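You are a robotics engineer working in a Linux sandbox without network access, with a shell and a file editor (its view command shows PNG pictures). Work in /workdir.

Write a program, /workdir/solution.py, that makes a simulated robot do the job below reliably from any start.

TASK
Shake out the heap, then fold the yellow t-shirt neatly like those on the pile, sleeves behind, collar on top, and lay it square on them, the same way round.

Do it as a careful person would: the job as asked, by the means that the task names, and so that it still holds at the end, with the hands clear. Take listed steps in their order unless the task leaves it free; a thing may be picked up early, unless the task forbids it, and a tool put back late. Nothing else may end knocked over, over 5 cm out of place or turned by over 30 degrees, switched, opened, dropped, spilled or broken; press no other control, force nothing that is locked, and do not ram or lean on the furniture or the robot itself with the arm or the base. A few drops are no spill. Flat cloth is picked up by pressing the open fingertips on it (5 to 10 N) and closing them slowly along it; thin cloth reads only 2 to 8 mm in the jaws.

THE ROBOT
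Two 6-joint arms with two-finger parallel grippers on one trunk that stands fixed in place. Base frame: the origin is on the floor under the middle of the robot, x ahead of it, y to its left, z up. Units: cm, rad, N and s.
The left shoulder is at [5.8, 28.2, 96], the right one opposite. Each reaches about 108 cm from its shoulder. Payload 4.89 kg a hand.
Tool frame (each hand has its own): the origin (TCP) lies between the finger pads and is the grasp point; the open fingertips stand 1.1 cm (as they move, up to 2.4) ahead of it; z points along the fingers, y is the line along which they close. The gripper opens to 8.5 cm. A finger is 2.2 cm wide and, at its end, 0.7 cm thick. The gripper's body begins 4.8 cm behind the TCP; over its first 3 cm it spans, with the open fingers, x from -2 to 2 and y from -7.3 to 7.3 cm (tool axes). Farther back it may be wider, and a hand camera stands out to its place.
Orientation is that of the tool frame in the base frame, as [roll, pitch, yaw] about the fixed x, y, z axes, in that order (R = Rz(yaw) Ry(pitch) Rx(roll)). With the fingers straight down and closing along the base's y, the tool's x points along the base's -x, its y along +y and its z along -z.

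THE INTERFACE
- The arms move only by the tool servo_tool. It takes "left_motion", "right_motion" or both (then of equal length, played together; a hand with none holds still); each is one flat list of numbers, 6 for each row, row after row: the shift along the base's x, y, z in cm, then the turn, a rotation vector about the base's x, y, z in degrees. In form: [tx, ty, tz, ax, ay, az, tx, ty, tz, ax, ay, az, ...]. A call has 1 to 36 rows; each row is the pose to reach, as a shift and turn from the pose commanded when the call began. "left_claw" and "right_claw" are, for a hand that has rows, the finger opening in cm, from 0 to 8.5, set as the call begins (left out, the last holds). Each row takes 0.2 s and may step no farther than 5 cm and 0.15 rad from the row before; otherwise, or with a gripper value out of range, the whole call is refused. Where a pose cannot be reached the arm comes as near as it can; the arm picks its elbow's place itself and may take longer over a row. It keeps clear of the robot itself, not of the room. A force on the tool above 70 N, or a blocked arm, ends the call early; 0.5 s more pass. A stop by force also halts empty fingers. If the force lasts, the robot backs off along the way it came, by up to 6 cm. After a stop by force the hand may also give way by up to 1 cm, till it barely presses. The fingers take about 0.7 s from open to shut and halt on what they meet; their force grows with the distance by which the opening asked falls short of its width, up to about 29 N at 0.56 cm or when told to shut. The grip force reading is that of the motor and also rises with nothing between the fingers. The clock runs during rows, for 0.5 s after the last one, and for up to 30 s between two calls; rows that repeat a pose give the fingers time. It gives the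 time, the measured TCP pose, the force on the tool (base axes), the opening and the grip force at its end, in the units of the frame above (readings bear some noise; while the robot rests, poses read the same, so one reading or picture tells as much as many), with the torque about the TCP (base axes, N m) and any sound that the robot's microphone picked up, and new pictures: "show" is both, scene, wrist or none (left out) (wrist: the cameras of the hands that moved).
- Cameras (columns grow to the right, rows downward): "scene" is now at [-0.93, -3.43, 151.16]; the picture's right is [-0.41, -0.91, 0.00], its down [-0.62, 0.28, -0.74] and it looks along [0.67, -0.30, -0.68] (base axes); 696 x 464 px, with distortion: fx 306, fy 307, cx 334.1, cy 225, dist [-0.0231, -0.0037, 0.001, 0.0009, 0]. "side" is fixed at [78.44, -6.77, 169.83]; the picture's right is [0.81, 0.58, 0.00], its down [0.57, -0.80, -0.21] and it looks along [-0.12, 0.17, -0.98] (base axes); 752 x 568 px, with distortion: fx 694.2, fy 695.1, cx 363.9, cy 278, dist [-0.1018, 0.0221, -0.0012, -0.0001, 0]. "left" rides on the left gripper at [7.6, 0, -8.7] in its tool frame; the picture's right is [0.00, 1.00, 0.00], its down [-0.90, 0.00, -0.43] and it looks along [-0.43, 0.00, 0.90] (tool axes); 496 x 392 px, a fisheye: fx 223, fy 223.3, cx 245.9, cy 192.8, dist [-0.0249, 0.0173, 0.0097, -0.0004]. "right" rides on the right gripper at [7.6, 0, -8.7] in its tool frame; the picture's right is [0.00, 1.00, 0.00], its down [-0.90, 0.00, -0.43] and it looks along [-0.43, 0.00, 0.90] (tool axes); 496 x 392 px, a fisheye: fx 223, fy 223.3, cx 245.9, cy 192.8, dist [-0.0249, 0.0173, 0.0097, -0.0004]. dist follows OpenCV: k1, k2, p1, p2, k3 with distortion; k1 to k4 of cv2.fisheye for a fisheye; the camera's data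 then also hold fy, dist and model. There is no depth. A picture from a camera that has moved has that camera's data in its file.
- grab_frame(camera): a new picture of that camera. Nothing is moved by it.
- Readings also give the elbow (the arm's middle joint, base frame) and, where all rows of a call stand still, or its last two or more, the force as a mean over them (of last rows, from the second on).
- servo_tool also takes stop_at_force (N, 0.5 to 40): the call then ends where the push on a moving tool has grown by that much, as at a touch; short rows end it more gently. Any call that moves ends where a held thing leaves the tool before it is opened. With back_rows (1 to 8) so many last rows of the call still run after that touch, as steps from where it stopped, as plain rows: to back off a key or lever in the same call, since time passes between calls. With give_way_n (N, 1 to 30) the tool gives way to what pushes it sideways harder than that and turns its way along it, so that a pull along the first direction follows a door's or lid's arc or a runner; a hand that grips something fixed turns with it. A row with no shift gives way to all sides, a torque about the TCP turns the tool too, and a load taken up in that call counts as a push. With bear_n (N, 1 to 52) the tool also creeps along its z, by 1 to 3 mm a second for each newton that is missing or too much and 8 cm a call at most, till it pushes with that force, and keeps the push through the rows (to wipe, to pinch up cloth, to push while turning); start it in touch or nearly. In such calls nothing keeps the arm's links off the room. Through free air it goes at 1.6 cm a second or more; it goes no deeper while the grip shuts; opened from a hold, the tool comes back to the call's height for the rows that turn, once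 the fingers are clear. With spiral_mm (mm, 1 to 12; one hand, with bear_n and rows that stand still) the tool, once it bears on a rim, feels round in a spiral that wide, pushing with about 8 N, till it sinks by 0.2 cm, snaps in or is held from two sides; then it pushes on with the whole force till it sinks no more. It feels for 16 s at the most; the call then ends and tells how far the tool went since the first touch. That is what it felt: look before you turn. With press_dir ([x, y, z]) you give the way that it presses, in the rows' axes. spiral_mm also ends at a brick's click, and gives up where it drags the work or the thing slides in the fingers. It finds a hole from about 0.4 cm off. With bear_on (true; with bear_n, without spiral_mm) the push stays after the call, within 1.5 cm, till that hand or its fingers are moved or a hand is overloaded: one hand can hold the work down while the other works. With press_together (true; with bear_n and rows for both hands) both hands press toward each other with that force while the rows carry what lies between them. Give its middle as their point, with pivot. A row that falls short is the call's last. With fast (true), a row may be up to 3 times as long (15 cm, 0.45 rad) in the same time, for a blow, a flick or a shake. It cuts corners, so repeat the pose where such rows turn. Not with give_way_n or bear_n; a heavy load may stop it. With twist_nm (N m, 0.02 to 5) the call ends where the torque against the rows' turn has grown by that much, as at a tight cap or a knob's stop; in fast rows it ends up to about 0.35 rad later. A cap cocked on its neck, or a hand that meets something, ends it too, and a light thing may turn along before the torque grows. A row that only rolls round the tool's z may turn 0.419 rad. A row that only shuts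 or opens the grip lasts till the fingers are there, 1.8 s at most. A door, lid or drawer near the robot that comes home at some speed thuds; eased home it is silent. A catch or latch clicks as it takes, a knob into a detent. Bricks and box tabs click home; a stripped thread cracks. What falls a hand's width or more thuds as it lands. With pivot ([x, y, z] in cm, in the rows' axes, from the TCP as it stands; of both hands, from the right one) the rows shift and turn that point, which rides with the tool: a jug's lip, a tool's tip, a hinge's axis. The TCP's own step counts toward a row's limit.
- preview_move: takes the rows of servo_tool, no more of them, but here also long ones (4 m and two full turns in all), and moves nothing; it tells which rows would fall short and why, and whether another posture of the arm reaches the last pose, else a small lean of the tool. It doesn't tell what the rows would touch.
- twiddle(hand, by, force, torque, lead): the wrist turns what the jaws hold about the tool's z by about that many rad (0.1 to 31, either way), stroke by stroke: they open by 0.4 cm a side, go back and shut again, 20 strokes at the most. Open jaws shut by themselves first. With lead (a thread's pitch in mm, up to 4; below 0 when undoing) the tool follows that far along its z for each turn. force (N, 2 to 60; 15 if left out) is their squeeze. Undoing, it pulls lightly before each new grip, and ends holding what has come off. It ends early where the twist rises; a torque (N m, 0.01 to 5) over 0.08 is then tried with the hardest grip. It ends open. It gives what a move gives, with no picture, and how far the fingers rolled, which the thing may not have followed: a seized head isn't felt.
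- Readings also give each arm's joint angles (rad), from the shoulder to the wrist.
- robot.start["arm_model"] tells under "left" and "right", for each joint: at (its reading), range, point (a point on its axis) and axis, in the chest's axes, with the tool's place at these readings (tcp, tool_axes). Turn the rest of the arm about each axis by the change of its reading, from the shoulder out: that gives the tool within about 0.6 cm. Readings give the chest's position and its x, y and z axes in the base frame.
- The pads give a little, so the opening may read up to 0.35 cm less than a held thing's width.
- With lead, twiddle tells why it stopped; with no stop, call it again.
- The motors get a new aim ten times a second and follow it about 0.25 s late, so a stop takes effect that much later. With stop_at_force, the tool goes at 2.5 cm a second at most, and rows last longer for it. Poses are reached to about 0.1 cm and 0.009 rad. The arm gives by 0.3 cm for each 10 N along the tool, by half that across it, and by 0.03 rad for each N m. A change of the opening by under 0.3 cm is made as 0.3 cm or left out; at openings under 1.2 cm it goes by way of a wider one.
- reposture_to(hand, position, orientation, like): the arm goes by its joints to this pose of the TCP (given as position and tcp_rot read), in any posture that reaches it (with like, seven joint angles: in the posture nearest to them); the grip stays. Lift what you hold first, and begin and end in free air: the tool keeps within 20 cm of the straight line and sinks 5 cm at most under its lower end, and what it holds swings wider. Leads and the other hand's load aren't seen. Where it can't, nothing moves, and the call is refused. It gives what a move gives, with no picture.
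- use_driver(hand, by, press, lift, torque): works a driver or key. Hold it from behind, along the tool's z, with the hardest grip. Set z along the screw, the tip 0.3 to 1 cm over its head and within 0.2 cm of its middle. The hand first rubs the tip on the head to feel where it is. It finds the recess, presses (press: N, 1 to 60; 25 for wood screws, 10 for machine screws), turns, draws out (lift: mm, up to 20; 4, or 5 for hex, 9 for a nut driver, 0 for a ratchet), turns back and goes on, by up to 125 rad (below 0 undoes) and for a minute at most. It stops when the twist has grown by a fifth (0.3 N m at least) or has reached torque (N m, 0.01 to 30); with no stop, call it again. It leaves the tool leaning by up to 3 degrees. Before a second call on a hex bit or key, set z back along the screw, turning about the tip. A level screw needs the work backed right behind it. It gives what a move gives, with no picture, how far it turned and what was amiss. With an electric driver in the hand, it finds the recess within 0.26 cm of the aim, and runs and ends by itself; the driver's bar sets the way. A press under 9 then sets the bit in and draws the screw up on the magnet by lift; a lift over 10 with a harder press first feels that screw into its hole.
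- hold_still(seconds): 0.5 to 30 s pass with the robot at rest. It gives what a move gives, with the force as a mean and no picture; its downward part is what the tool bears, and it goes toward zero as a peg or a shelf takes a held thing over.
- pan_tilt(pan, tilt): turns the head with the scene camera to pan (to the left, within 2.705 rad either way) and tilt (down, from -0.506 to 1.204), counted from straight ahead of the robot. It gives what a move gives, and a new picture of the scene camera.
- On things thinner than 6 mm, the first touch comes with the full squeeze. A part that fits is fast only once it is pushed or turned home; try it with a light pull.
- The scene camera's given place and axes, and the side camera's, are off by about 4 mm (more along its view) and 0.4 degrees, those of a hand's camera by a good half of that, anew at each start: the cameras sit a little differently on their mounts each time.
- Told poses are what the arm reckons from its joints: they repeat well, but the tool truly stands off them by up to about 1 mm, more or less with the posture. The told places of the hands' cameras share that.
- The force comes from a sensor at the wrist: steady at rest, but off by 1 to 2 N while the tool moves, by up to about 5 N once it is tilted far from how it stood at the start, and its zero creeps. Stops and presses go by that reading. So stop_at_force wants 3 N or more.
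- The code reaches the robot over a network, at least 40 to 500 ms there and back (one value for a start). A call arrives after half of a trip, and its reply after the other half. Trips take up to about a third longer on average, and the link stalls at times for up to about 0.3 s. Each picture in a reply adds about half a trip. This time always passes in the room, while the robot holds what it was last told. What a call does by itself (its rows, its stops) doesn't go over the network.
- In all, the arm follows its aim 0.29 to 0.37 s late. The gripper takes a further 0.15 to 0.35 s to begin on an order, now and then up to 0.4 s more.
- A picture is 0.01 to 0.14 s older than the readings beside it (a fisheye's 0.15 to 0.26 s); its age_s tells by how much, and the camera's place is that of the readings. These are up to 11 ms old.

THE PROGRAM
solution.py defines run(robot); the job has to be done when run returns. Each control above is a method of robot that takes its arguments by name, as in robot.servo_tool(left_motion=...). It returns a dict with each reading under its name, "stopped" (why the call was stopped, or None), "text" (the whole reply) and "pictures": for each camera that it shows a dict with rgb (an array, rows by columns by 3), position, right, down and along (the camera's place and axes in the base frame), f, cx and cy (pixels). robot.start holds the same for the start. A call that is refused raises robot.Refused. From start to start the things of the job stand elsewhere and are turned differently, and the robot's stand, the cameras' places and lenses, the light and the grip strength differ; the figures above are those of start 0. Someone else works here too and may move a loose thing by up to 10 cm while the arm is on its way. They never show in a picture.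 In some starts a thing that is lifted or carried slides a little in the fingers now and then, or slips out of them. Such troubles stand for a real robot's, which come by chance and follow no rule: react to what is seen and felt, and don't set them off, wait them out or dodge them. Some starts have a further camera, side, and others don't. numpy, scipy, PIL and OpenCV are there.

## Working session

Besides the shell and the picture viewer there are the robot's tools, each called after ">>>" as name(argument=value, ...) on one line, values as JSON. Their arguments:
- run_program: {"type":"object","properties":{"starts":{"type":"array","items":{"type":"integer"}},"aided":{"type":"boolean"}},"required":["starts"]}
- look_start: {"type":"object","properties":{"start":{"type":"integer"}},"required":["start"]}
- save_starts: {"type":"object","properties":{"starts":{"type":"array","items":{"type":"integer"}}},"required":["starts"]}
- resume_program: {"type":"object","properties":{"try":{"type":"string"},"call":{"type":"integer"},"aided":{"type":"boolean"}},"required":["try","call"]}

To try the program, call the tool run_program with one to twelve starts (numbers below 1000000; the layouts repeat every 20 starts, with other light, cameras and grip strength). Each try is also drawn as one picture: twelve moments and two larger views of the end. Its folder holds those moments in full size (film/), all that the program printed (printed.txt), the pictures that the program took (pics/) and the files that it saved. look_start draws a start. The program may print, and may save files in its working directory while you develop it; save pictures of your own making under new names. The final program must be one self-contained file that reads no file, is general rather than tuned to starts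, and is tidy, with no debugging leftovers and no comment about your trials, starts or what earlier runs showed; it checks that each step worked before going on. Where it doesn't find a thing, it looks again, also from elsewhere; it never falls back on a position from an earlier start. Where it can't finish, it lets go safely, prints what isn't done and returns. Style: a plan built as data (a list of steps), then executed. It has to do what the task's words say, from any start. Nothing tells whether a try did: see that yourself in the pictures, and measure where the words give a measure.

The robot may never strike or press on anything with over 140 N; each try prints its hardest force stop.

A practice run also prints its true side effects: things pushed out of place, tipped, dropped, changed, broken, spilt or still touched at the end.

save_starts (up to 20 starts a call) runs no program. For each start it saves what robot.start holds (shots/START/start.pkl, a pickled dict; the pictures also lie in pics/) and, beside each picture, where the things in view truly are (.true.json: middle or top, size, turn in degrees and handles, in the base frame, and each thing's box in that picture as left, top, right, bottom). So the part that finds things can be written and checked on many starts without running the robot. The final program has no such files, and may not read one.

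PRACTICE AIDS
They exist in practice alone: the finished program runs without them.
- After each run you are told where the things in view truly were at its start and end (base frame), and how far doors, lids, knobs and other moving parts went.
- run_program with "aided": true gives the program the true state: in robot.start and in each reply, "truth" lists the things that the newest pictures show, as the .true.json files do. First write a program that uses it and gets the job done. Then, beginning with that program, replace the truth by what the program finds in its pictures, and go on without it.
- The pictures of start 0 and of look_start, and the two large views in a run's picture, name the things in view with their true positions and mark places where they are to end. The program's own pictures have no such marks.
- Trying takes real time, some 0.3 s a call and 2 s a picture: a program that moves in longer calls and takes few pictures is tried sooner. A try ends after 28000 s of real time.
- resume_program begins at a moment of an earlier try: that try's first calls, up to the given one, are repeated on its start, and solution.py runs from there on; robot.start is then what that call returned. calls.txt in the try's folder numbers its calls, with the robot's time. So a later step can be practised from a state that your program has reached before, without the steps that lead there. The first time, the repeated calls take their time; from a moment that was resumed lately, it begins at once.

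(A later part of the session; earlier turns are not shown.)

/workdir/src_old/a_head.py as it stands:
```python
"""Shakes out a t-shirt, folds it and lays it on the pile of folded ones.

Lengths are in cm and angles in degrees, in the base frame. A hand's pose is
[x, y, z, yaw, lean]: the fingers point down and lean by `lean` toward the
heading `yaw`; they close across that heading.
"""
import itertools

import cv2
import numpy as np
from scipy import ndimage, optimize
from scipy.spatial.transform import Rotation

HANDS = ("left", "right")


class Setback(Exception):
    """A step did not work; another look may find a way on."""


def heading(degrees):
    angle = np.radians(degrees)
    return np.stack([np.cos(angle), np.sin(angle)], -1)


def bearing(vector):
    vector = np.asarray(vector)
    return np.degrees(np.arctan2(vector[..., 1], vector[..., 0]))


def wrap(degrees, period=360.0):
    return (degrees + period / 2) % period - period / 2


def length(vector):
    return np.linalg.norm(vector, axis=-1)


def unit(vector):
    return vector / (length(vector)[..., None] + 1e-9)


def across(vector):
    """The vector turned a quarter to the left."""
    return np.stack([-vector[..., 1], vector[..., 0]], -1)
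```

```bash
cd /workdir; ls runs; cat runs/005_start111/solution.py; cat runs/005_start111/log.txt | cut -c1-230 | head -70; cat fake.py
```

```text
002_start0
003_start1
003_start4
003_start7
004_start24
004_start27
004_start32
004_start47
004_start51
004_start52
004_start60
004_start62
004_start65
004_start81
004_start83
004_start89
005_start100
005_start101
005_start102
005_start104
005_start106
005_start111
005_start123
005_start127
005_start132
005_start136
005_start137
005_start139
006_start111
007_start111
008_start0
008_start10
008_start12
008_start13
008_start14
008_start15
008_start17
008_start18
008_start19
008_start5
008_start8
008_start9
exec(open('/workdir/devx.py').read())
def run(robot):
    spy=Spy(robot); k=start_no(); b=Body(spy); b.room=true_room(k); H=Hands(b); T=spy.shirt(); c=np.array(T['centre'][:2])
    try:
        b.call('pan_tilt',pan=0.45,tilt=0.55)
        g,m=dev_look(b,spy,c,0,110)
        p=np.array(T['own_corners'][2] if k<120 else T['neck'])[:2]; u=unit(c-p)
        c=drape(H,'left',p+u*1.2,bearing(u)+90)
        for it in range(1,5):
            g,m=dev_look(b,spy,c,it); T=spy.shirt(); own=np.array(T['own_corners'])[:,:2]; O=g.outline(m); dep=g.depth(m)
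            log('== it',it,'area',m.sum()/16,'open',T['lies_open'])
            if T['lies_open']>0.93: break
            ch=None
            if it>1:
                ok=[g.at(dep,own[i][None])[0]<1.5 and min(length(own[i]-own[j]) for j in range(4) if j!=i)>6 for i in range(4)]
                for (i,j),sp,dr in (((0,1),31,44),((0,3),30,41),((1,2),30,41),((2,3),46,32)):
                    if ok[i] and ok[j] and length(own[i]-own[j])>17:
                        Q=[inset(g,m,own[q],2.6) for q in (i,j)]; ln=bearing(own[i]-own[j])
                        cl={0:[ln,ln],1:[ln+90,ln+90],2:[Q[0][1],Q[1][1]]}[k%3]
                        r=pick_pair(H,[q[0] for q in Q],cl); log('pair',i,j,r[0],cl,r[1])
                        if r[0]>-0.3: ch=r,sp,dr; break
            if ch is None:
                D=length(O[::3,None]-O[None,::3]); i,j=np.unravel_index(D.argmax(),D.shape)
                if it>1:
                    n=across(unit(O[3*i]-O[3*j])); far=np.argmax(abs((O[::3]-(O[3*i]+O[3*j])/2)@n)); prs=[(i,far),(j,far)]
                else: prs=[(i,j)]
                rs=[]
                for pr in prs:
                    Q=[inset(g,m,O[3*q],1.8) for q in pr]; rs.append(pick_pair(H,[q[0] for q in Q],[q[1]+90 for q in Q]))
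                r=max(rs,key=lambda r:r[0]); log('ends',r[0],r[1]); ch=r,(48 if it==1 else 35),(33 if it==1 else 42)
            c=spread(H,ch[0][1],ch[0][2],ch[1],ch[2])
        else: dev_look(b,spy,c,5)
    except Exception as e:
        log(traceback.format_exc()); print('ERR',e); b.call('grab_frame',camera='scene')
#1 pan_t 0 {'pan': 0.45, 'tilt': 0.55} w3 t1.4 
      own [[80.4, 0.2, 74.2], [83.9, -6.9, 74.2], [72.3, -11.5, 74.1], [87.4, -0.2, 74.3]] neck [78.6, -17.9, 74.2] open 0.18 top 87.1
#2 servo 12 {'left_claw': 8.5, 'right_claw': 8.5, 'show': 'wrist'} w9 t4.5  |l [82.6, -7.7, 110.0] F[0.4, 0.2, 1.1] w8.52 |r [57.8, -46.5, 108.0] F[0.0, 0.3, -0.1] w8.52
      own [[80.4, 0.2, 74.2], [83.9, -6.9, 74.2], [72.3, -11.5, 74.1], [87.4, -0.2, 74.3]] neck [78.6, -17.9, 74.2] open 0.18 top 87.1
drape (np.float64(11.1201938253052), array([77.8,  4.9]), np.float64(-10.0), 1)
#3 servo 7 {'left_claw': 4.0, 'right_claw': 4.0} w12 t6.8  |l [73.5, -11.0, 88.9] F[0.4, -0.2, -0.3] w3.99 |r [57.8, -46.6, 108.1] F[-0.2, 0.4, 0.2] w3.96
      own [[80.4, 0.2, 74.2], [83.9, -6.9, 74.2], [72.3, -11.5, 74.1], [87.4, -0.2, 74.3]] neck [78.6, -17.9, 74.2] open 0.18 top 87.1
#4 servo 4 {'left_claw': 4.0} w26 t8.4  |l [73.4, -11.1, 77.0] F[0.1, -0.3, 1.2] w4.05
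      own [[80.4, 0.2, 74.2], [83.9, -6.9, 74.2], [72.3, -11.6, 74.1], [87.4, -0.2, 74.3]] neck [78.6, -17.9, 74.2] open 0.18 top 86.1
#5 servo 2 {'bear_n': 6.7} w43 t9.5  |l [73.4, -11.1, 76.8] F[0.0, 0.3, 4.2] w4.05
      own [[80.4, 0.2, 74.2], [83.9, -6.9, 74.2], [72.3, -11.6, 74.1], [87.4, -0.2, 74.3]] neck [78.6, -17.9, 74.2] open 0.18 top 86.0
#6 servo 1 {'bear_n': 6.7, 'left_claw': 0.0} w120 t12.2  |l [73.4, -11.1, 77.0] F[-0.1, -0.9, 7.4] w0.69
      own [[80.4, 0.2, 74.2], [83.9, -6.9, 74.2], [72.3, -11.4, 74.8], [87.4, -0.2, 74.3]] neck [78.6, -17.9, 74.2] open 0.17 top 85.8
#7 servo 19 {} w253 t17.7  |l [82.1, 29.5, 132.6] F[0.3, 0.1, -0.2] w0.6
      own [[83.9, 37.8, 116.1], [85.8, 32.2, 119.7], [82.2, 29.6, 130.2], [94.8, 28.4, 91.4]] neck [86.3, 35.3, 108.0] open 0.11 top 132.3
#8 servo 11 {'fast': True} w352 t21.2  |l [82.1, 29.5, 132.6] F[-0.1, 0.1, 0.0] w0.6
      own [[86.7, 34.0, 113.3], [85.6, 32.9, 119.5], [82.2, 29.6, 130.3], [98.2, 30.0, 91.7]] neck [88.5, 35.2, 108.0] open 0.12 top 132.3
#9 servo 10 {} w420 t24.9  |l [86.9, 56.2, 128.9] F[0.1, 0.4, 0.4] w0.6
      own [[88.5, 60.3, 109.5], [88.7, 59.6, 115.7], [87.0, 56.4, 126.6], [97.4, 55.4, 86.1]] neck [88.5, 61.0, 103.6] open 0.11 top 128.7
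#10 servo 22 {} w519 t30.0  |l [77.8, 4.9, 78.2] F[0.2, 0.9, 2.1] w0.6
      own [[81.1, 21.9, 79.5], [79.3, 15.3, 79.3], [77.0, 5.4, 76.0], [95.1, 40.3, 74.1]] neck [79.7, 26.2, 78.4] open 0.33 top 80.9
#11 servo 1 {'left_claw': 4.5} w548 t31.5  |l [77.8, 4.9, 78.1] F[0.0, -0.2, 0.5] w4.47
      own [[81.7, 23.0, 79.0], [79.8, 16.6, 79.2], [77.7, 5.5, 76.3], [95.1, 40.3, 74.1]] neck [80.4, 27.2, 78.2] open 0.32 top 81.0
#12 servo 2 {} w563 t32.7  |l [77.8, 4.9, 87.1] F[0.5, -0.3, 0.1] w4.53
      own [[82.0, 23.1, 78.9], [79.8, 16.7, 79.2], [78.6, 2.6, 75.4], [95.1, 40.3, 74.1]] neck [80.5, 27.3, 78.3] open 0.33 top 80.8
#13 servo 12 {'left_claw': 8.5, 'right_claw': 8.5, 'show': 'wrist'} w576 t35.8  |l [83.1, 29.6, 120.9] F[0.3, 0.0, -0.1] w8.52 |r [57.8, -46.6, 108.0] F[-0.3, 0.7, 0.0] w8.49
      own [[82.0, 23.1, 78.9], [79.8, 16.7, 79.2], [78.6, 2.6, 75.4], [95.1, 40.3, 74.1]] neck [80.5, 27.3, 78.2] open 0.33 top 80.8
== it 1 area 582.0 open 0.33
ends 0.1961608241879938 {'left': array([95.13467338, 38.77791529, 76.9       , 56.00062075,  0.        ]), 'right': array([79.11858547,  2.53172495, 76.9       , 57.11262293,  0.        ])}
spread 39.62702848576957 8.790714671205667 (np.float64(8.790714671205667), array([77.8, 46.9]), np.float64(90.0), 1)
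#14 servo 14 {'left_claw': 4.0, 'right_claw': 4.0} w581 t40.5  |l [95.2, 38.8, 87.0] F[0.2, 0.0, 0.0] w4.05 |r [79.1, 2.5, 86.9] F[-0.5, 0.5, 0.1] w3.99
      own [[82.0, 23.1, 78.9], [79.8, 16.7, 79.2], [78.6, 2.6, 75.4], [95.1, 40.3, 74.1]] neck [80.5, 27.3, 78.2] open 0.33 top 80.8
#15 servo 3 {'left_claw': 4.0, 'right_claw': 4.0} w588 t41.8  |l [95.1, 38.7, 76.9] F[0.0, -0.4, 0.4] w4.05 |r [79.2, 2.5, 76.9] F[0.5, 0.4, 0.1] w3.99
      own [[82.0, 23.1, 78.9], [79.8, 16.7, 79.2], [78.5, 2.6, 75.4], [95.1, 40.0, 74.1]] neck [80.5, 27.3, 78.3] open 0.33 top 80.8
#16 servo 2 {'bear_n': 7.05} w606 t42.9  |l [95.1, 38.7, 76.6] F[-0.8, 0.2, 5.0] w4.05 |r [79.1, 2.6, 76.6] F[0.4, 0.2, 4.5] w3.99
      own [[82.0, 23.1, 78.9], [79.8, 16.7, 79.2], [78.4, 2.6, 75.2], [95.1, 40.0, 74.1]] neck [80.5, 27.3, 78.3] open 0.33 top 80.8
#17 servo 1 {'bear_n': 7.05, 'left_claw': 0.0, 'right_claw': 0.0} w715 t48.6  |l [95.2, 38.7, 76.8] F[-0.6, -0.2, 7.1] w0.39 |r [79.2, 2.6, 76.7] F[-1.2, 1.4, 7.0] w0.45
      own [[82.0, 23.0, 79.0], [79.8, 16.6, 79.2], [78.9, 2.2, 75.9], [95.7, 39.7, 74.2]] neck [80.6, 27.3, 78.2] open 0.31 top 80.7
margin 0.9687909830187493
#18 servo 16 {} w804 t53.5  |l [61.2, 65.7, 115.5] F[0.0, 0.0, 0.3] w0.39 |r [61.4, 28.0, 115.6] F[0.6, 2.1, -1.1] w0.45
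      own [[62.3, 58.6, 76.6], [60.6, 26.9, 81.3], [61.3, 27.9, 114.7], [61.3, 66.9, 113.0]] neck [55.6, 46.4, 98.5] open 0.19 top 116.8
#19 servo 25 {'stop_at_force': 3.5} w888 t58.0 stopped in row 20 (left hand): the force on the tool changed by as much as was asked; the commanded pose now lies on the row's line, as far along as the tool got |l [61.2, 73.5, 115.5
      own [[62.1, 58.4, 80.9], [62.3, 27.0, 83.2], [61.4, 20.1, 114.7], [61.4, 74.6, 113.0]] neck [58.3, 46.4, 106.8] open 0.13 top 116.8
span 51.87018362344279
spread2 6.858907971098295 (np.float64(6.858907971098295), array([49.8, 46.9]), np.float64(90.0), -1)
#20 servo 2 {} w929 t60.1  |l [66.2, 72.8, 116.0] F[-0.3, -1.1, -0.2] w0.36 |r [66.2, 21.1, 116.0] F[0.0, 2.8, -1.3] w0.45
      own [[66.3, 58.6, 80.6], [66.6, 26.7, 83.1], [66.2, 21.0, 115.1], [66.4, 73.9, 113.5]] neck [63.4, 46.5, 105.8] open 0.13 top 117.1
#21 servo 11 {'fast': True} w998 t63.6  |l [66.2, 72.8, 116.0] F[0.0, -1.9, 0.0] w0.36 |r [66.2, 21.1, 116.0] F[-0.1, 2.6, -1.5] w0.45
      own [[66.0, 58.9, 80.7], [66.8, 26.6, 83.2], [66.2, 21.0, 115.1], [66.4, 74.0, 113.5]] neck [65.0, 46.5, 105.6] open 0.12 top 117.2
#22 servo 8 {'show': 'scene'} w1043 t65.9  |l [84.8, 72.8, 112.0] F[-0.1, -2.2, 0.8] w0.36 |r [84.8, 20.9, 112.0] F[0.6, 3.9, -2.0] w0.45
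      own [[85.0, 58.2, 77.1], [86.3, 26.4, 80.2], [85.0, 21.3, 111.2], [85.5, 74.3, 109.8]] neck [82.5, 46.4, 103.1] open 0.13 top 113.7
#23 servo 15 {} w1104 t69.7  |l [49.8, 72.9, 78.1] F[0.2, -1.9, 0.4] w0.36 |r [49.8, 21.0, 78.0] F[0.2, 2.1, 0.4] w0.45
      own [[81.5, 59.0, 74.2], [79.2, 26.0, 74.6], [49.7, 20.6, 77.2], [50.0, 74.0, 75.6]] neck [54.9, 46.2, 74.6] open 0.67 top 78.5
#24 servo 1 {'left_claw': 4.5, 'right_claw': 4.5} w1133 t72.0  |l [49.8, 72.9, 78.1] F[0.3, -0.3, 0.4] w4.47 |r [49.8, 20.9, 78.0] F[0.1, 0.1, 0.3] w4.47
      own [[80.2, 59.2, 74.2], [79.7, 25.7, 74.6], [48.5, 20.2, 76.2], [48.1, 69.8, 74.1]] neck [55.4, 44.2, 74.2] open 0.7 top 77.7
#25 servo 2 {} w1149 t74.1  |l [49.8, 72.9, 87.0] F[-0.2, -0.2, -0.4] w4.47 |r [49.9, 21.0, 86.9] F[0.2, 0.3, -0.2] w4.47
      own [[80.2, 59.2, 74.2], [79.7, 25.7, 74.6], [47.3, 19.8, 75.0], [48.1, 69.8, 74.1]] neck [55.3, 44.2, 74.2] open 0.71 top 77.1
#26 servo 20 {'left_claw': 8.5, 'right_claw': 8.5, 'show': 'wrist'} w1156 t79.0  |l [65.6, 46.9, 121.0] F[-0.5, 0.1, 0.0] w8.49 |r [57.8, -46.5, 108.0] F[0.0, 0.5, 0.1] w8.49
      own [[80.2, 59.2, 74.2], [79.7, 25.7, 74.6], [47.3, 19.8, 75.0], [48.1, 69.8, 74.1]] neck [55.3, 44.2, 74.2] open 0.71 top 77.1
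== it 2 area 1267.875 open 0.71
pair 0 1 0.18070465507614736 [np.float64(89.14490260373329), np.float64(89.14490260373329)] {'left': array([78.33250691, 57.39100317, 76.9       , -0.8550974 ,  0.        ]), 'right': array([77.13295304, 27.42775282, 76.9       , 
spread 29.98725230804652 10.568406798341101 (np.float64(10.568406798341101), array([85.8, 32.9]), np.float64(67.5), 1)
#27 servo 20 {'left_claw': 4.0, 'right_claw': 4.0} w1162 t83.9  |l [78.3, 57.4, 86.9] F[0.0, 0.0, 0.4] w3.99 |r [77.1, 27.5, 86.9] F[1.3, 0.0, -0.1] w4.08
      own [[80.2, 59.2, 74.2], [79.7, 25.7, 74.6], [47.3, 19.8, 75.0], [48.1, 69.8, 74.1]] neck [55.3, 44.2, 74.2] open 0.71 top 77.1
#28 servo 3 {'left_claw': 4.0, 'right_claw': 4.0} w1166 t85.2  |l [78.4, 57.4, 76.9] F[-0.1, 0.0, 0.5] w3.99 |r [77.2, 27.4, 77.0] F[1.7, 0.5, -0.3] w4.08
      own [[80.2, 59.1, 74.1], [79.7, 25.6, 74.2], [47.3, 19.8, 75.0], [48.1, 69.8, 74.1]] neck [55.3, 44.2, 74.2] open 0.71 top 77.1
#29 servo 2 {'bear_n': 7.15} w1179 t86.4  |l [78.4, 57.4, 76.6] F[-0.5, 0.1, 3.9] w3.99 |r [77.2, 27.4, 76.6] F[0.4, 0.1, 4.7] w4.08
      own [[80.4, 59.1, 74.1], [79.7, 25.6, 74.2], [47.3, 19.8, 75.0], [48.1, 69.8, 74.1]] neck [55.3, 44.2, 74.2] open 0.71 top 77.1
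#30 servo 1 {'bear_n': 7.15, 'left_claw': 0.0, 'right_claw': 0.0} w1255 t92.1  |l [78.4, 57.3, 76.8] F[0.7, -4.2, 6.1] w0.39 |r [77.1, 27.6, 76.8] F[-0.3, 3.8, 7.9] w0.45
      own [[80.4, 57.5, 74.1], [79.1, 27.3, 74.2], [47.3, 19.8, 75.0], [48.1, 69.8, 74.1]] neck [55.4, 44.2, 74.2] open 0.68 top 76.9
# kinematic stand-in for the robot, to check that the code runs
import pickle,json,numpy as np,sys,os
from scipy.spatial.transform import Rotation as Rot
class Fake:
    class Refused(Exception): pass
    def __init__(s,k):
        s.start=pickle.load(open(f'/workdir/shots/{k%20}/start.pkl','rb')); s.start['truth']=json.load(open(f'/workdir/shots/{k%20}/pics/000_side.true.json'))['things']; s.s=dict(s.start)
    def servo_tool(s,**kw):
        d=dict(s.s); n=0
        for h in ('left','right'):
            if h+'_motion' in kw:
                m=np.array(kw[h+'_motion']).reshape(-1,6); n=len(m); f=3 if kw.get('fast') else 1
                mm=np.vstack([np.zeros(6),m]); R=Rot.from_rotvec(mm[:,3:],degrees=True)
                assert n<=36 and np.linalg.norm(np.diff(mm[:,:3],axis=0),axis=1).max()<=5*f and (R[1:]*R[:-1].inv()).magnitude().max()<=0.15*f,(h,m.round(1))
                if 'stop_at_force' in kw: m=m[:max(1,n//3)]
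                d[h+'_position']=list(np.array(d[h+'_position'])+m[-1,:3]); d[h+'_tcp_rot']=list((Rot.from_rotvec(m[-1,3:],degrees=True)*Rot.from_euler('xyz',d[h+'_tcp_rot'])).as_euler('xyz'))
            if h+'_claw' in kw: d[h+'_width']=max(kw[h+'_claw'],0.4)
        d['t']=round(d['t']+n*.2+.8,1); d['text']='t: 0'; s.s=d; return d
    def __getattr__(s,n): return lambda **kw: s.s
```

```bash
cd /workdir; cat runs/007_start111/log.txt | cut -c1-250 | grep -v '^      own'; tail -n 60 runs/007_start111/core.py | head -5; ls runs/007_start111 runs/007_start111/pics | head -70; grep -n "def ridge_pinch" -A14 -r *.py tmp/*.py 2>/dev/null | head -40
```

```text
#1 pan_t 0 {'pan': 0.1, 'tilt': 0.7} w3 t117.5 
#2 servo 4 {'left_claw': 8.5, 'right_claw': 8.5, 'show': 'wrist'} w8 t119.1  |l [69.0, 40.0, 118.0] (0, 0) F[-0.2, 0.0, 0.6] w8.49 |r [57.8, -46.5, 108.0] (-4, 0) F[0.0, 0.6, 0.2] w8.52
frame [88.00240026 31.48204423] 158.001329760354
  pair (0, 1) -5.6 -22 {'left': [82.0, 22.0, 77.0, -22.0, 0.0], 'right': [44.0, 38.0, 77.0, -22.0, 0.0]}
  pair (1, 0) 1.3 158 {'left': [44.0, 38.0, 77.0, -22.0, 0.0], 'right': [81.0, 22.0, 77.0, 1.0, 35.0]}
#3 servo 18 {'left_claw': 3.0, 'right_claw': 3.0} w17 t124.7  |l [44.2, 37.6, 84.9] (-21, 0) F[-0.2, -0.1, 0.5] w2.97 |r [80.8, 22.4, 84.9] (0, 35) F[1.5, 0.2, -0.1] w2.97
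#4 servo 3 {'left_claw': 3.0, 'right_claw': 3.0} w24 t126.0  |l [44.3, 37.5, 76.9] (-21, 0) F[-0.1, -0.1, 0.7] w2.97 |r [80.8, 22.4, 77.0] (0, 35) F[1.0, 0.5, 0.4] w2.97
#5 servo 2 {'bear_n': 7.2} w35 t127.1  |l [44.3, 37.5, 76.6] (-21, 0) F[-1.0, -0.3, 4.0] w2.97 |r [80.8, 22.4, 76.7] (0, 35) F[1.2, -0.7, 6.6] w2.97
#6 servo 5 {'left_claw': 0.0, 'right_claw': 0.0, 'bear_n': 7.2} w118 t133.7  |l [44.4, 37.6, 76.7] (-21, 0) F[1.0, -0.7, 7.4] w0.39 |r [80.8, 22.5, 76.8] (0, 35) F[1.0, 1.1, 7.3] w0.39
  margin lift 0.1
#7 servo 27 {'show': 'both'} w190 t139.8  |l [86.8, 20.3, 118.6] (-79, 34) F[0.2, 0.1, -0.9] w0.36 |r [78.4, -19.2, 118.3] (-79, 0) F[-0.1, 0.5, -0.5] w0.36
#8 servo 7 {'stop_at_force': 3.5} w209 t142.0 stopped in row 7 (left hand): the force on the tool changed by as much as was asked; the commanded pose now lies on the row's line, as far along as the tool got |l [87.2, 22.4, 118.5] (-79, 34) F[-0.5, -2
taut 40.4 44.57913637566344
  margin  0.5
#9 servo 8 {'show': 'both'} w233 t144.3  |l [99.8, 19.4, 111.8] (-64, 55) F[-0.3, -3.0, -0.4] w0.36 |r [90.8, -23.4, 111.8] (-57, 35) F[1.9, 0.8, 0.7] w0.36
  margin  1.0
#10 servo 12 {'show': 'both'} w267 t147.7  |l [85.3, 22.5, 85.8] (-101, 0) F[-0.2, -2.8, 0.3] w0.36 |r [76.1, -20.3, 85.8] (-79, 0) F[1.0, 3.1, 0.2] w0.33
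  margin  5.7
#11 servo 7 {'show': 'both'} w298 t150.0  |l [76.4, 24.4, 80.0] (-101, 0) F[-0.3, -3.0, 0.3] w0.36 |r [67.3, -18.4, 80.0] (-79, 0) F[0.7, 2.8, 0.2] w0.33
  margin  3.5
#12 servo 3 {'show': 'both'} w316 t151.4  |l [71.6, 25.4, 77.9] (-102, 0) F[-0.3, -3.3, 1.1] w0.36 |r [62.5, -17.4, 77.9] (-79, 0) F[0.7, 2.8, 0.6] w0.33
#13 servo 1 {'left_claw': 3.0, 'right_claw': 3.0} w331 t153.1  |l [71.6, 25.4, 77.8] (-102, 0) F[0.0, -0.6, 0.2] w3.03 |r [62.5, -17.5, 77.8] (-79, 0) F[-0.1, 0.6, 0.2] w3.03
#14 servo 2 {} w340 t154.2  |l [71.5, 25.4, 84.8] (-102, 0) F[0.1, -0.2, -0.2] w3.03 |r [62.5, -17.5, 84.9] (-79, 0) F[0.1, 0.5, 0.2] w3.03
#15 servo 18 {'left_claw': 8.5, 'right_claw': 8.5, 'show': 'wrist'} w348 t158.5  |l [78.6, 3.4, 114.0] (0, 10) F[-0.5, -0.1, 0.6] w8.52 |r [57.8, -46.5, 108.0] (-4, 0) F[-0.1, 1.1, 0.2] w8.52
fit2 [ 71.36859694 -20.45818983] 76.88281303356717 0.31997013 edge [np.float64(10.9), np.float64(11.2), np.float64(11.4), np.float64(11.4), np.float64(11.5), np.float64(11.5), np.float64(11.5), np.float64(11.6), np.float64(11.6)]
  pair (0, 1) -6.0 -103 {'left': [82.0, -20.0, 77.0, -58.0, 20.0], 'right': [90.0, 18.0, 77.0, 17.0, 50.0]}
  pair (1, 0) 0.8 77 {'left': [92.0, 19.0, 77.0, -103.0, 0.0], 'right': [82.0, -21.0, 77.0, 77.0, 0.0]}
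#16 servo 16 {'left_claw': 3.0, 'right_claw': 3.0} w355 t163.6  |l [91.5, 18.8, 84.9] (-103, 0) F[0.1, -0.1, 0.8] w3.0 |r [82.4, -20.6, 84.9] (76, 0) F[0.2, 0.7, 0.1] w3.03
#17 servo 3 {'left_claw': 3.0, 'right_claw': 3.0} w360 t165.0  |l [91.6, 18.8, 76.8] (-103, 0) F[-0.3, -0.5, 1.1] w3.0 |r [82.4, -20.6, 76.8] (76, 0) F[0.3, 0.5, -0.3] w3.03
#18 servo 2 {'bear_n': 7.45} w371 t166.1  |l [91.6, 18.8, 76.7] (-103, 0) F[-1.4, 0.1, 5.7] w3.03 |r [82.4, -20.6, 76.6] (76, 0) F[-0.3, 0.1, 5.0] w3.03
#19 servo 5 {'left_claw': 0.0, 'right_claw': 0.0, 'bear_n': 7.45} w399 t168.5  |l [90.4, 19.0, 76.8] (-103, 0) F[1.4, -0.4, 7.4] w0.39 |r [81.2, -20.3, 76.6] (76, 0) F[2.0, 0.7, 6.8] w0.36
  margin  5.4
#20 servo 11 {'show': 'both'} w434 t171.4  |l [76.0, 22.7, 91.8] (-103, 0) F[0.2, -0.7, -0.2] w0.39 |r [66.6, -17.1, 91.9] (76, 0) F[0.2, 0.7, 0.1] w0.36
  margin  7.0
#21 servo 7 {'show': 'both'} w468 t173.7  |l [81.9, 21.3, 81.3] (-103, 0) F[0.3, -0.3, 0.4] w0.39 |r [72.6, -18.6, 81.4] (76, 0) F[0.2, 0.4, 0.7] w0.36
  margin  3.5
#22 servo 6 {'show': 'both'} w493 t175.8  |l [90.3, 19.4, 77.8] (-103, 0) F[-0.6, -0.4, 0.4] w0.39 |r [81.0, -20.5, 77.8] (76, 0) F[-0.3, 0.6, -0.2] w0.36
#23 servo 1 {'left_claw': 3.0, 'right_claw': 3.0} w508 t177.5  |l [90.3, 19.4, 77.8] (-103, 0) F[0.2, 0.0, 0.6] w3.0 |r [81.0, -20.5, 77.8] (76, 0) F[-0.1, 0.7, -0.3] w3.03
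#24 servo 2 {} w517 t178.6  |l [90.3, 19.4, 84.8] (-103, 0) F[-0.1, -0.2, -0.4] w3.0 |r [81.0, -20.5, 84.7] (76, 0) F[0.1, 0.8, -0.4] w3.03
#25 servo 18 {'left_claw': 8.5, 'right_claw': 8.5, 'show': 'wrist'} w527 t182.9  |l [78.5, 3.4, 114.0] (0, 9) F[0.1, 0.1, 0.3] w8.49 |r [57.8, -46.6, 108.0] (-5, 0) F[-0.4, 1.1, -0.2] w8.52
edges [[np.float64(-11.0), np.float64(-11.1), np.float64(-11.4), np.float64(-11.3), np.float64(-11.4), np.float64(-11.4), np.float64(-11.5), np.float64(-11.8), np.float64(-12.0)], [np.float64(11.0), np.float64(10.7), np.float64(10.5), np.float64(10.4
mid 166.88281303356717 {'left': [66.0, 4.0, 77.0, -13.0, 5.0], 'right': [86.0, -0.0, 77.0, -13.0, 0.0]} 1.7851622290268239
#26 servo 14 {'left_claw': 3.5, 'right_claw': 3.5} w535 t186.8  |l [66.5, 4.3, 85.3] (-13, 4) F[-0.2, 0.0, 1.0] w3.51 |r [85.6, -0.1, 85.2] (-13, 2) F[-0.2, 0.9, -0.3] w3.48
#27 servo 3 {'left_claw': 3.5, 'right_claw': 3.5} w543 t188.2  |l [66.4, 4.3, 77.2] (-13, 5) F[0.2, -0.2, 1.2] w3.51 |r [85.6, -0.2, 77.2] (-13, 0) F[0.0, 0.6, 1.0] w3.48
#28 servo 2 {'bear_n': 7.35} w556 t189.3  |l [66.4, 4.3, 76.9] (-12, 5) F[0.0, -0.6, 2.1] w3.51 |r [85.6, -0.2, 76.8] (-13, 0) F[0.3, 0.5, 2.1] w3.48
#29 servo 5 {'left_claw': 0.0, 'right_claw': 0.0, 'bear_n': 7.35} w653 t195.8  |l [66.4, 4.4, 76.9] (-12, 5) F[-1.1, 0.2, 7.3] w0.48 |r [85.6, -0.1, 76.8] (-13, 0) F[0.8, 0.7, 6.8] w0.39
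  margin  1.5
#30 servo 5 {'show': 'both'} w695 t197.6  |l [66.6, 4.3, 88.4] (-12, 9) F[0.3, -0.6, 0.0] w0.21 |r [85.5, -0.2, 88.3] (-12, 4) F[-0.4, 0.7, -0.5] w0.39
  margin  1.1
#31 servo 8 {'show': 'both'} w750 t200.1  |l [66.5, 4.2, 107.8] (-13, 35) F[0.1, 0.0, 1.2] w0.21 |r [85.6, -0.2, 107.9] (-13, 20) F[0.7, 0.4, -1.0] w0.39
  margin  1.0
#32 servo 16 {'show': 'both'} w809 t204.1  |l [62.5, 11.9, 107.8] (-89, 0) F[0.0, -0.6, 0.0] w0.21 |r [62.8, -7.6, 107.8] (-89, 0) F[0.1, 0.7, -0.1] w0.36
  margin  1.8
#33 servo 9 {'show': 'both'} w849 t206.8  |l [49.4, 11.7, 94.8] (-89, 0) F[0.2, -0.2, 0.2] w0.21 |r [49.7, -7.8, 94.8] (-89, 0) F[0.5, 0.6, 0.3] w0.36
  margin  1.8
#34 servo 8 {'show': 'both'} w892 t209.2  |l [35.5, 11.5, 83.6] (-88, 0) F[0.1, -0.1, 0.5] w0.21 |r [35.8, -8.0, 83.6] (-89, 0) F[1.1, 0.6, -0.2] w0.36
#35 servo 1 {'left_claw': 3.5, 'right_claw': 3.5} w911 t210.8  |l [35.5, 11.5, 83.6] (-88, 0) F[-0.1, -0.4, 0.6] w3.51 |r [35.8, -8.0, 83.6] (-89, 0) F[0.5, 0.6, 0.1] w3.48
#36 servo 2 {} w921 t211.9  |l [35.4, 11.5, 92.6] (-88, 0) F[0.2, -0.6, 0.4] w3.51 |r [35.9, -8.0, 92.7] (-89, 0) F[-0.4, 0.6, -0.1] w3.48
#37 servo 15 {'left_claw': 8.5, 'right_claw': 8.5, 'show': 'wrist'} w930 t215.7  |l [48.3, 1.9, 108.0] (0, 0) F[0.0, 0.1, 0.0] w8.49 |r [57.8, -46.6, 108.0] (-4, 0) F[0.0, 0.7, 0.1] w8.52
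                if len(hands) == 1:
                    tips = [centres, centres + trail * drop]
                    near, far = tips if trail @ heading(75.0) > 0 else tips[::-1]
                    reach += [self.spare("right", near) - 5, self.spare("left", far) - 3,
                              np.full(len(centres), 25 * (abs(trail @ heading(70.0)) - 0.6))]
runs/007_start111:
calls.txt
core.py
film
film.png
log.txt
pics
printed.txt
solution.py
top_0.pkl
top_0.png
top_1.pkl
top_1.png
top_2.pkl
top_2.png
top_5.pkl
top_5.png

runs/007_start111/pics:
058_left.json
058_left.png
058_right.json
058_right.png
059_scene.json
059_scene.png
060_left.json
060_left.png
060_right.json
060_right.png
067_left.json
067_left.png
067_right.json
067_right.png
067_scene.json
067_scene.png
069_left.json
069_left.png
069_right.json
069_right.png
069_scene.json
069_scene.png
070_left.json
070_left.png
070_right.json
070_right.png
070_scene.json
070_scene.png
071_left.json
071_left.png
071_right.json
071_right.png
071_scene.json
071_scene.png
072_left.json
072_left.png
072_right.json
072_right.png
072_scene.json
072_scene.png
075_left.json
075_left.png
075_right.json
075_right.png
081_left.json
081_left.png
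081_right.json
081_right.png
081_scene.json
081_scene.png
082_left.json
```

```bash
cd /workdir; cat tmp/t5.py; cat mont.py; ls tmp | head -80; cat layouts.json
```

```text
import os,glob
os.chdir('/workdir/tmp'); import pickle
exec(''.join(open('/workdir/src/'+f).read() for f in ('a_head.py','b_arm.py','c_cam.py')))
out=[]
for k in range(20):
    d=pickle.load(open(f'/workdir/shots/{k}/start.pkl','rb')); p=dict(d['pictures']['left']); p['opening']=8.5; p['ground']=ground_tint(p)
    s=Sight(Grid([65,20],60,3),p,74.5); im=s.image.clip(0,255).astype(np.uint8)[:,:,::-1].copy(); im[~s.seen]//=3
    for m,c in ((s.yellow,(0,0,255)),(s.azure,(0,255,0))): cv2.drawContours(im,cv2.findContours(m.astype(np.uint8),cv2.RETR_LIST,1)[0],-1,c,1)
    out.append(im); print(k,p['ground'].round(2),np.percentile(s.blue[s.yellow],[10,50,90]).round(2),np.percentile(s.red[s.yellow],[10,50,90]).round(2))
cv2.imwrite('m.png',np.vstack([np.hstack(out[i:i+5]) for i in range(0,20,5)]))
import sys,cv2,numpy as np
# usage: mont.py out cols width files...
out,cols,w=sys.argv[1],int(sys.argv[2]),int(sys.argv[3]); ims=[]
for f in sys.argv[4:]:
    im=cv2.imread(f); h=int(w*0.75); s=min(w/im.shape[1],h/im.shape[0]); im=cv2.resize(im,None,fx=s,fy=s,interpolation=cv2.INTER_AREA if s<1 else cv2.INTER_CUBIC)
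    c=np.zeros((h,w,3),np.uint8); c[:im.shape[0],:im.shape[1]]=im[:h,:w]
    cv2.putText(c,f.replace('runs/','').replace('pics/','').replace('.png',''),(3,14),0,.45,(0,0,255),1); ims.append(c)
while len(ims)%cols: ims.append(ims[0]*0)
cv2.imwrite(out,np.vstack([np.hstack(ims[i:i+cols]) for i in range(0,len(ims),cols)]))
a.png
all_scene.png
all_side.png
b.png
big.py
c.png
col.py
f51.png
f_start0
f_start111
f_start3
h1.py
h2.py
m.png
m2.png
t1.py
t2.py
t3.py
t4.py
t5.py
t6.py
{"0": {"px": 49.0, "py": 13.5, "yaw": 1.0, "xb": 108.0, "ye": -25.0}, "1": {"px": 48.8, "py": 10.8, "yaw": 3.0, "xb": 108.8, "ye": -24.7}, "2": {"px": 40.9, "py": 12.5, "yaw": -2.0, "xb": 103.4, "ye": -20.0}, "3": {"px": 47.4, "py": 12.4, "yaw": 13.0, "xb": 109.4, "ye": -25.1}, "4": {"px": 41.7, "py": -0.4, "yaw": -2.0, "xb": 102.7, "ye": -31.9}, "5": {"px": 43.4, "py": 18.5, "yaw": -8.0, "xb": 101.4, "ye": -20.0}, "6": {"px": 52.0, "py": 5.3, "yaw": -5.0, "xb": 113.0, "ye": -24.7}, "7": {"px": 46.3, "py": -0.4, "yaw": 2.0, "xb": 108.8, "ye": -30.4}, "8": {"px": 44.6, "py": 20.8, "yaw": -7.0, "xb": 108.6, "ye": -10.2}, "9": {"px": 45.6, "py": 20.6, "yaw": 9.0, "xb": 102.6, "ye": -19.9}, "10": {"px": 49.4, "py": 23.9, "yaw": 0.0, "xb": 108.4, "ye": -9.100000000000001}, "11": {"px": 46.8, "py": 1.9, "yaw": 1.0, "xb": 108.8, "ye": -29.1}, "12": {"px": 51.3, "py": -2.6, "yaw": 2.0, "xb": 113.8, "ye": -40.1}, "13": {"px": 43.1, "py": 60.7, "yaw": -14.0, "xb": 102.6, "ye": 19.700000000000003}, "14": {"px": 46.8, "py": 19.9, "yaw": -3.0, "xb": 101.8, "ye": -18.6}, "15": {"px": 42.1, "py": 23.6, "yaw": -10.0, "xb": 101.6, "ye": -14.899999999999999}, "16": {"px": 49.2, "py": 25.0, "yaw": 2.0, "xb": 110.2, "ye": -14.0}, "17": {"px": 39.9, "py": 11.8, "yaw": -1.0, "xb": 102.4, "ye": -20.2}, "18": {"px": 46.9, "py":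 35.9, "yaw": -3.0, "xb": 107.4, "ye": -5.600000000000001}, "19": {"px": 41.8, "py": 8.1, "yaw": -15.0, "xb": 102.3, "ye": -29.9}}
```

```bash
cd /workdir; python3 mont.py tmp/a.png 4 440 runs/007_start111/top_{0,1,2,5}.png runs/005_start111/top_{0,1,2,3}.png runs/005_start100/top_{1,2}.png runs/005_start101/top_{1,2}.png; grep -n "def ridge_pinch" -A14 -r /workdir --include=*.py | head -30
```

```text
(no output)
```

View /workdir/tmp/a.png

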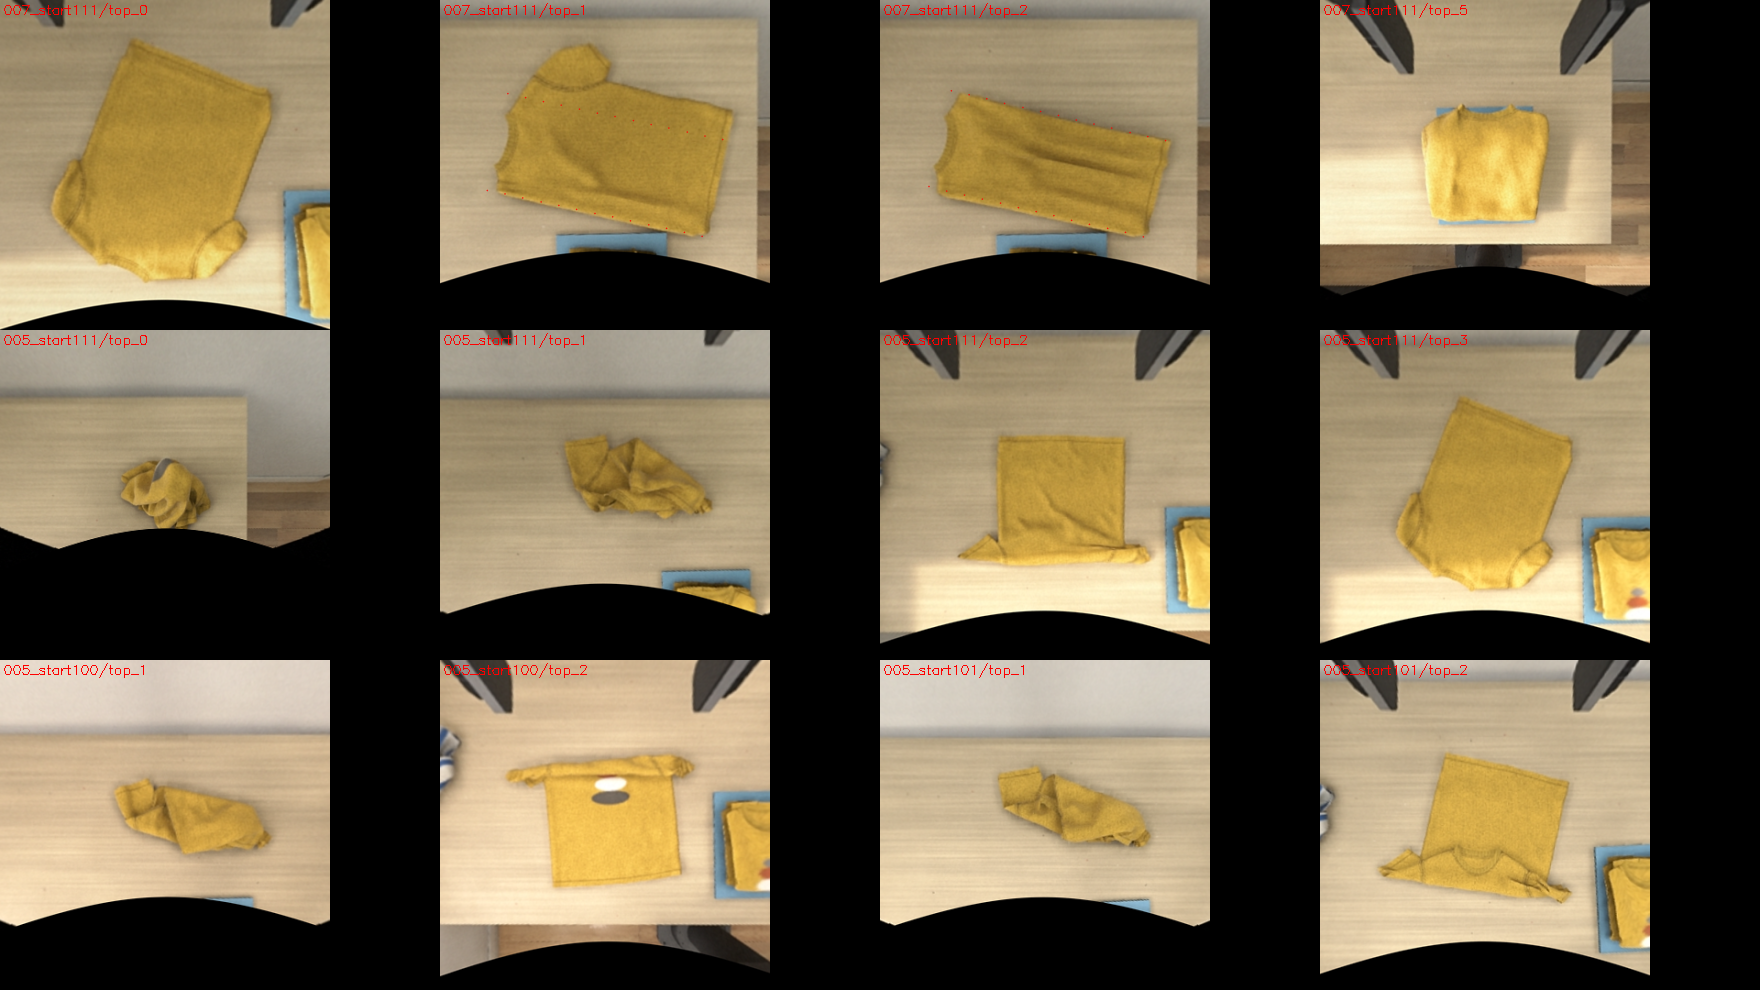

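View /workdir/runs/007_start111/film.png

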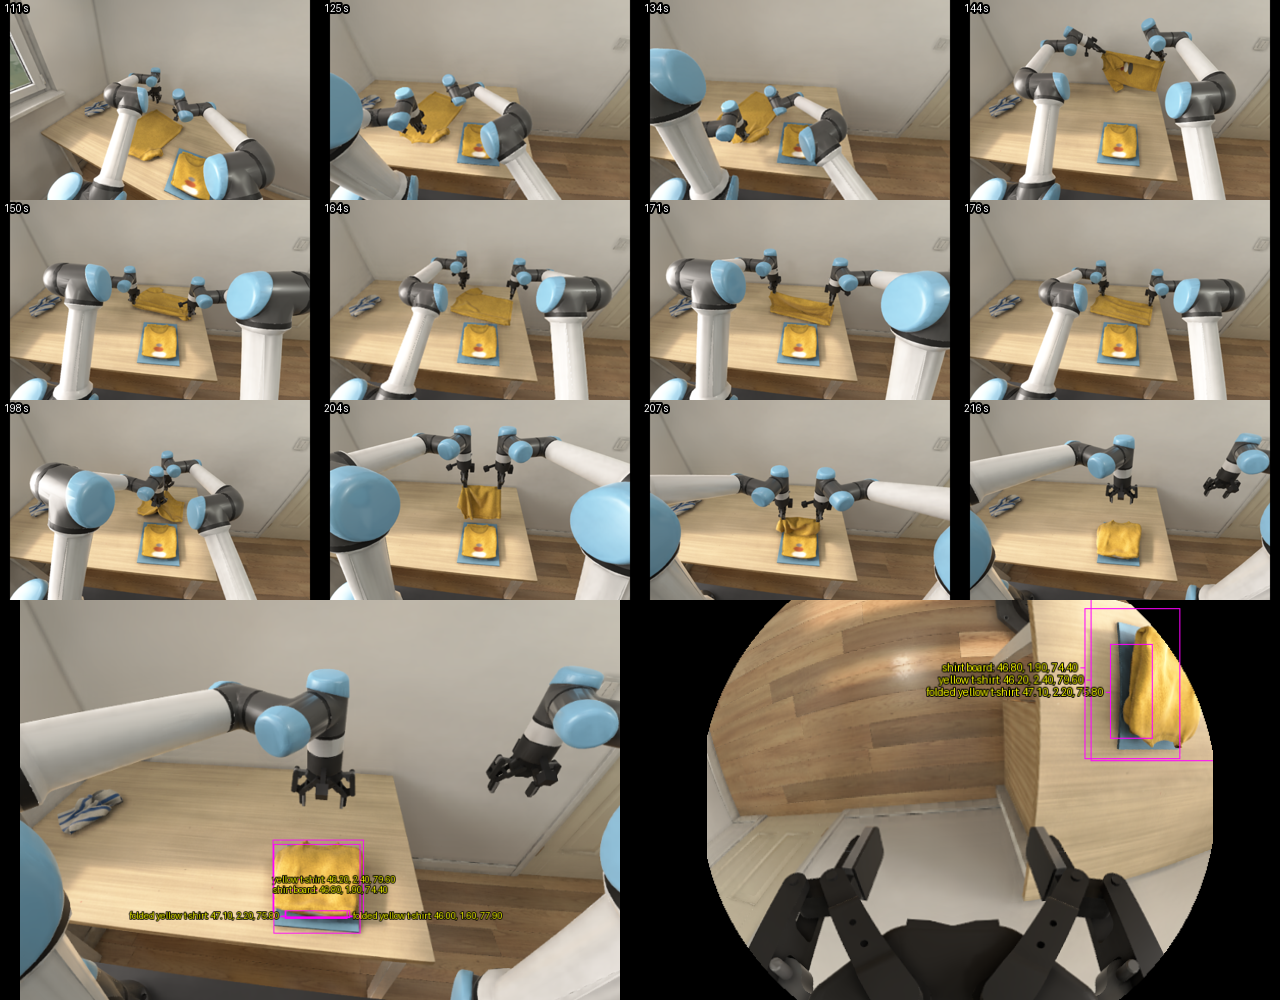

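```bash
cd /workdir; for d in runs/005_start*; do echo $d $(grep -E '^(== it|pair|ends|spread2)' $d/log.txt | cut -c1-75 | sed -E 's/\{.*//; s/\[np.*//; s/np.float64//g; s/([0-9]\.[0-9])[0-9]+/\1/g' | tr '\n' ';'); done | cut -c1-520; python3 mont.py tmp/a.png 8 240 $(for d in runs/005_start*; do for n in 2 3 4 5; do f=$d/top_$n.png; [ -f $f ] && echo $f || echo $d/top_1.png; done; done) ; python3 - <<'E'
import cv2,glob,os,numpy as np
ims=[]
for d in sorted(glob.glob('/workdir/runs/005_start*')):
    for n in (2,3,4,5):
        f=f'{d}/top_{n}.png'
        im=cv2.resize(cv2.imread(f),(240,240),interpolation=cv2.INTER_AREA) if os.path.exists(f) else np.zeros((240,240,3),np.uint8)
        cv2.putText(im,f'{d[-3:]}/{n}',(3,14),0,.5,(0,0,255),1); ims.append(im)
cv2.imwrite('/workdir/tmp/a.png',np.vstack([np.hstack(ims[i:i+8]) for i in range(0,48,8)]))
E
```

```text
runs/005_start100 == it 1 area 519.3 open 0.3;ends 0.1 ;spread2 4.4 ((4.4), array([69., 55.;== it 2 area 1219.1 open 0.6;pair 0 1 0.1 ;spread2 7.3 ((7.3), array([47., 63.]);
runs/005_start101 == it 1 area 504.5 open 0.2;ends 0.1 ;spread2 5.3 ((5.3), array([53.8, 55.3;== it 2 area 1279.1 open 0.7;pair 0 1 0.1 ;spread2 7.6 ((7.6), array([43.8, 57.3;== it 3 area 1420.9 open 0.7;pair 0 1 0.1 ;spread2 8.5 ((8.5), array([45.8, 61.3;== it 4 area 1357.1 open 0.7;pair 0 1 0.1 ;spread2 8.6 ((8.6), array([81.8, 37.3]), ;
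runs/005_start102 == it 1 area 522.3 open 0.3;ends 0.1 ;spread2 6.6 ((6.6), array([48.4, 58. ;== it 2 area 1302.7 open 0.7;pair 0 1 0.1 ;spread2 8.6 ((8.6), array([40.4, 56. ;== it 3 area 1399.3 open 0.7;pair 0 3 -10.7 ;ends 0.1 ;spread2 8.6 ((8.6), array([42.4, 60. ;== it 4 area 1260.0 open 0.7;pair 0 3 -16.8 ;pair 2 3 -7.6 ;ends -0.2 ;
runs/005_start104 == it 1 area 433.5 open 0.2;ends 0.1 ;spread2 7.8 ((7.8), array([81.7, 44.1;== it 2 area 1171.9 open 0.6;pair 0 1 0.1 ;spread2 10.5 ((10.5), array([79.7, 36;== it 3 area 1565.5 open 0.8;pair 0 1 0.1 ;spread2 10.3 ((10.3), array([39.7, 52;== it 4 area 1363.5 open 0.7;ends 0.1 ;spread2 8.3 ((8.3), array([79.7, 44.1;
runs/005_start106 == it 1 area 521.7 open 0.3;ends 0.1 ;spread2 8.2 ((8.2), array([76. , 51.3;== it 2 area 1264.6 open 0.7;pair 0 1 0.1 ;spread2 8.7 ((8.7), array([88. , 35.3;== it 3 area 1558.4 open 0.8;pair 0 1 0.1 ;spread2 9.2 ((9.2), array([88. , 33.3;== it 4 area 1630.3 open 0.9;pair 0 1 0.1 ;spread2 9.2 ((9.2), array([88. , 33.3;
runs/005_start111 == it 1 area 582.0 open 0.3;ends 0.1 ;spread2 6.8 ((6.8), array([49.8, 46.9;== it 2 area 1267.8 open 0.7;pair 0 1 0.1 ;spread2 10.1 ((10.1), array([85.8, 32.9]);== it 3 area 1676.3 open 0.9;pair 0 1 0.1 ;spread2 10.7 ((10.7), array([85.8, 30;== it 4 area 1665.1 open 0.9;pair 0 1 0.1 ;spread2 10.3 ((10.3), array([45.8, 46;
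runs/005_start123 == it 1 area 687.0 open 0.3;ends 0.1 ;spread2 2.6 ((2.6), array([90.4, 48.9]);== it 2 area 923.5 open 0.5;pair 0 1 -18.4 ;pair 1 2 0.1 ;spread2 6.4 ((6.4), array([42.4, 58.9;== it 3 area 1553.3 open 0.8;pair 1 2 0.1 ;
runs/005_start127 == it 1 area 645.5 open 0.3;ends 0.1 ;spread2 7.6 ((7.6), array([45.8, 45.6;== it 2 area 821.7 open 0.4;pair 0 1 -5.6 ;pair 0 3 0.1 ;spread2 11.5 ((11.5), array([83.8, 35;== it 3 area 1351.2 open 0.7;pair 0 3 0.1 ;spread2 11.4 ((11.4), array([83.8, 35;== it 4 area 1325.6 open 0.7;pair 0 3 0.1 ;spread2 11.2 ((11.2), array([83.8, 35;
runs/005_start132
runs/005_start136 == it 1 area 637.6 open 0.3;ends 0.1 ;spread2 2.9 ((2.9), array([35.2, 66;== it 2 area 874.0 open 0.5;pair 0 1 -18.6 ;pair 0 3 -5.2 ;pair 1 2 0.1 ;spread2 3.1 ((3.1), array([53.2, 68. ;== it 3 area 1548.6 open 0.8;pair 0 3 -9.2 ;ends -4.0 ;
runs/005_start137 == it 1 area 653.1 open 0.3;ends 0.1 ;spread2 6.7 ((6.7), array([81.4, 49;== it 2 area 1032.6 open 0.5;ends 0.1 ;spread2 9.1 ((9.1), array([37.4, 55.8;
runs/005_start139 == it 1 area 610.2 open 0.3;ends 0.1 ;spread2 5.7 ((5.7), array([51.3, 50;== it 2 area 875.5 open 0.5;pair 0 3 0.1 ;spread2 11.5 ((11.5), array([77.3, 40;== it 3 area 1532.3 open 0.8;pair 0 3 0.1 ;spread2 11.2 ((11.2), array([79.3, 40;== it 4 area 1606.5 open 0.8;pair 0 1 0.1 ;spread2 11.0 ((11.0), array([39.3, 52;[ WARN:0@0.097] global loadsave.cpp:275 findDecoder imread_('runs/005_start132/top_1.png'): can't open/read file: check file path/integrity
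Traceback (most recent call last):
  File "/workdir/mont.py", line 5, in <module>
    im=cv2.imread(f); h=int(w*0.75); s=min(w/im.shape[1],h/im.shape[0]); im=cv2.resize(im,None,fx=s,fy=s,interpolation=cv2.INTER_AREA if s<1 else cv2.INTER_CUBIC)
                                             ^^^^^^^^
AttributeError: 'NoneType' object has no attribute 'shape'
```

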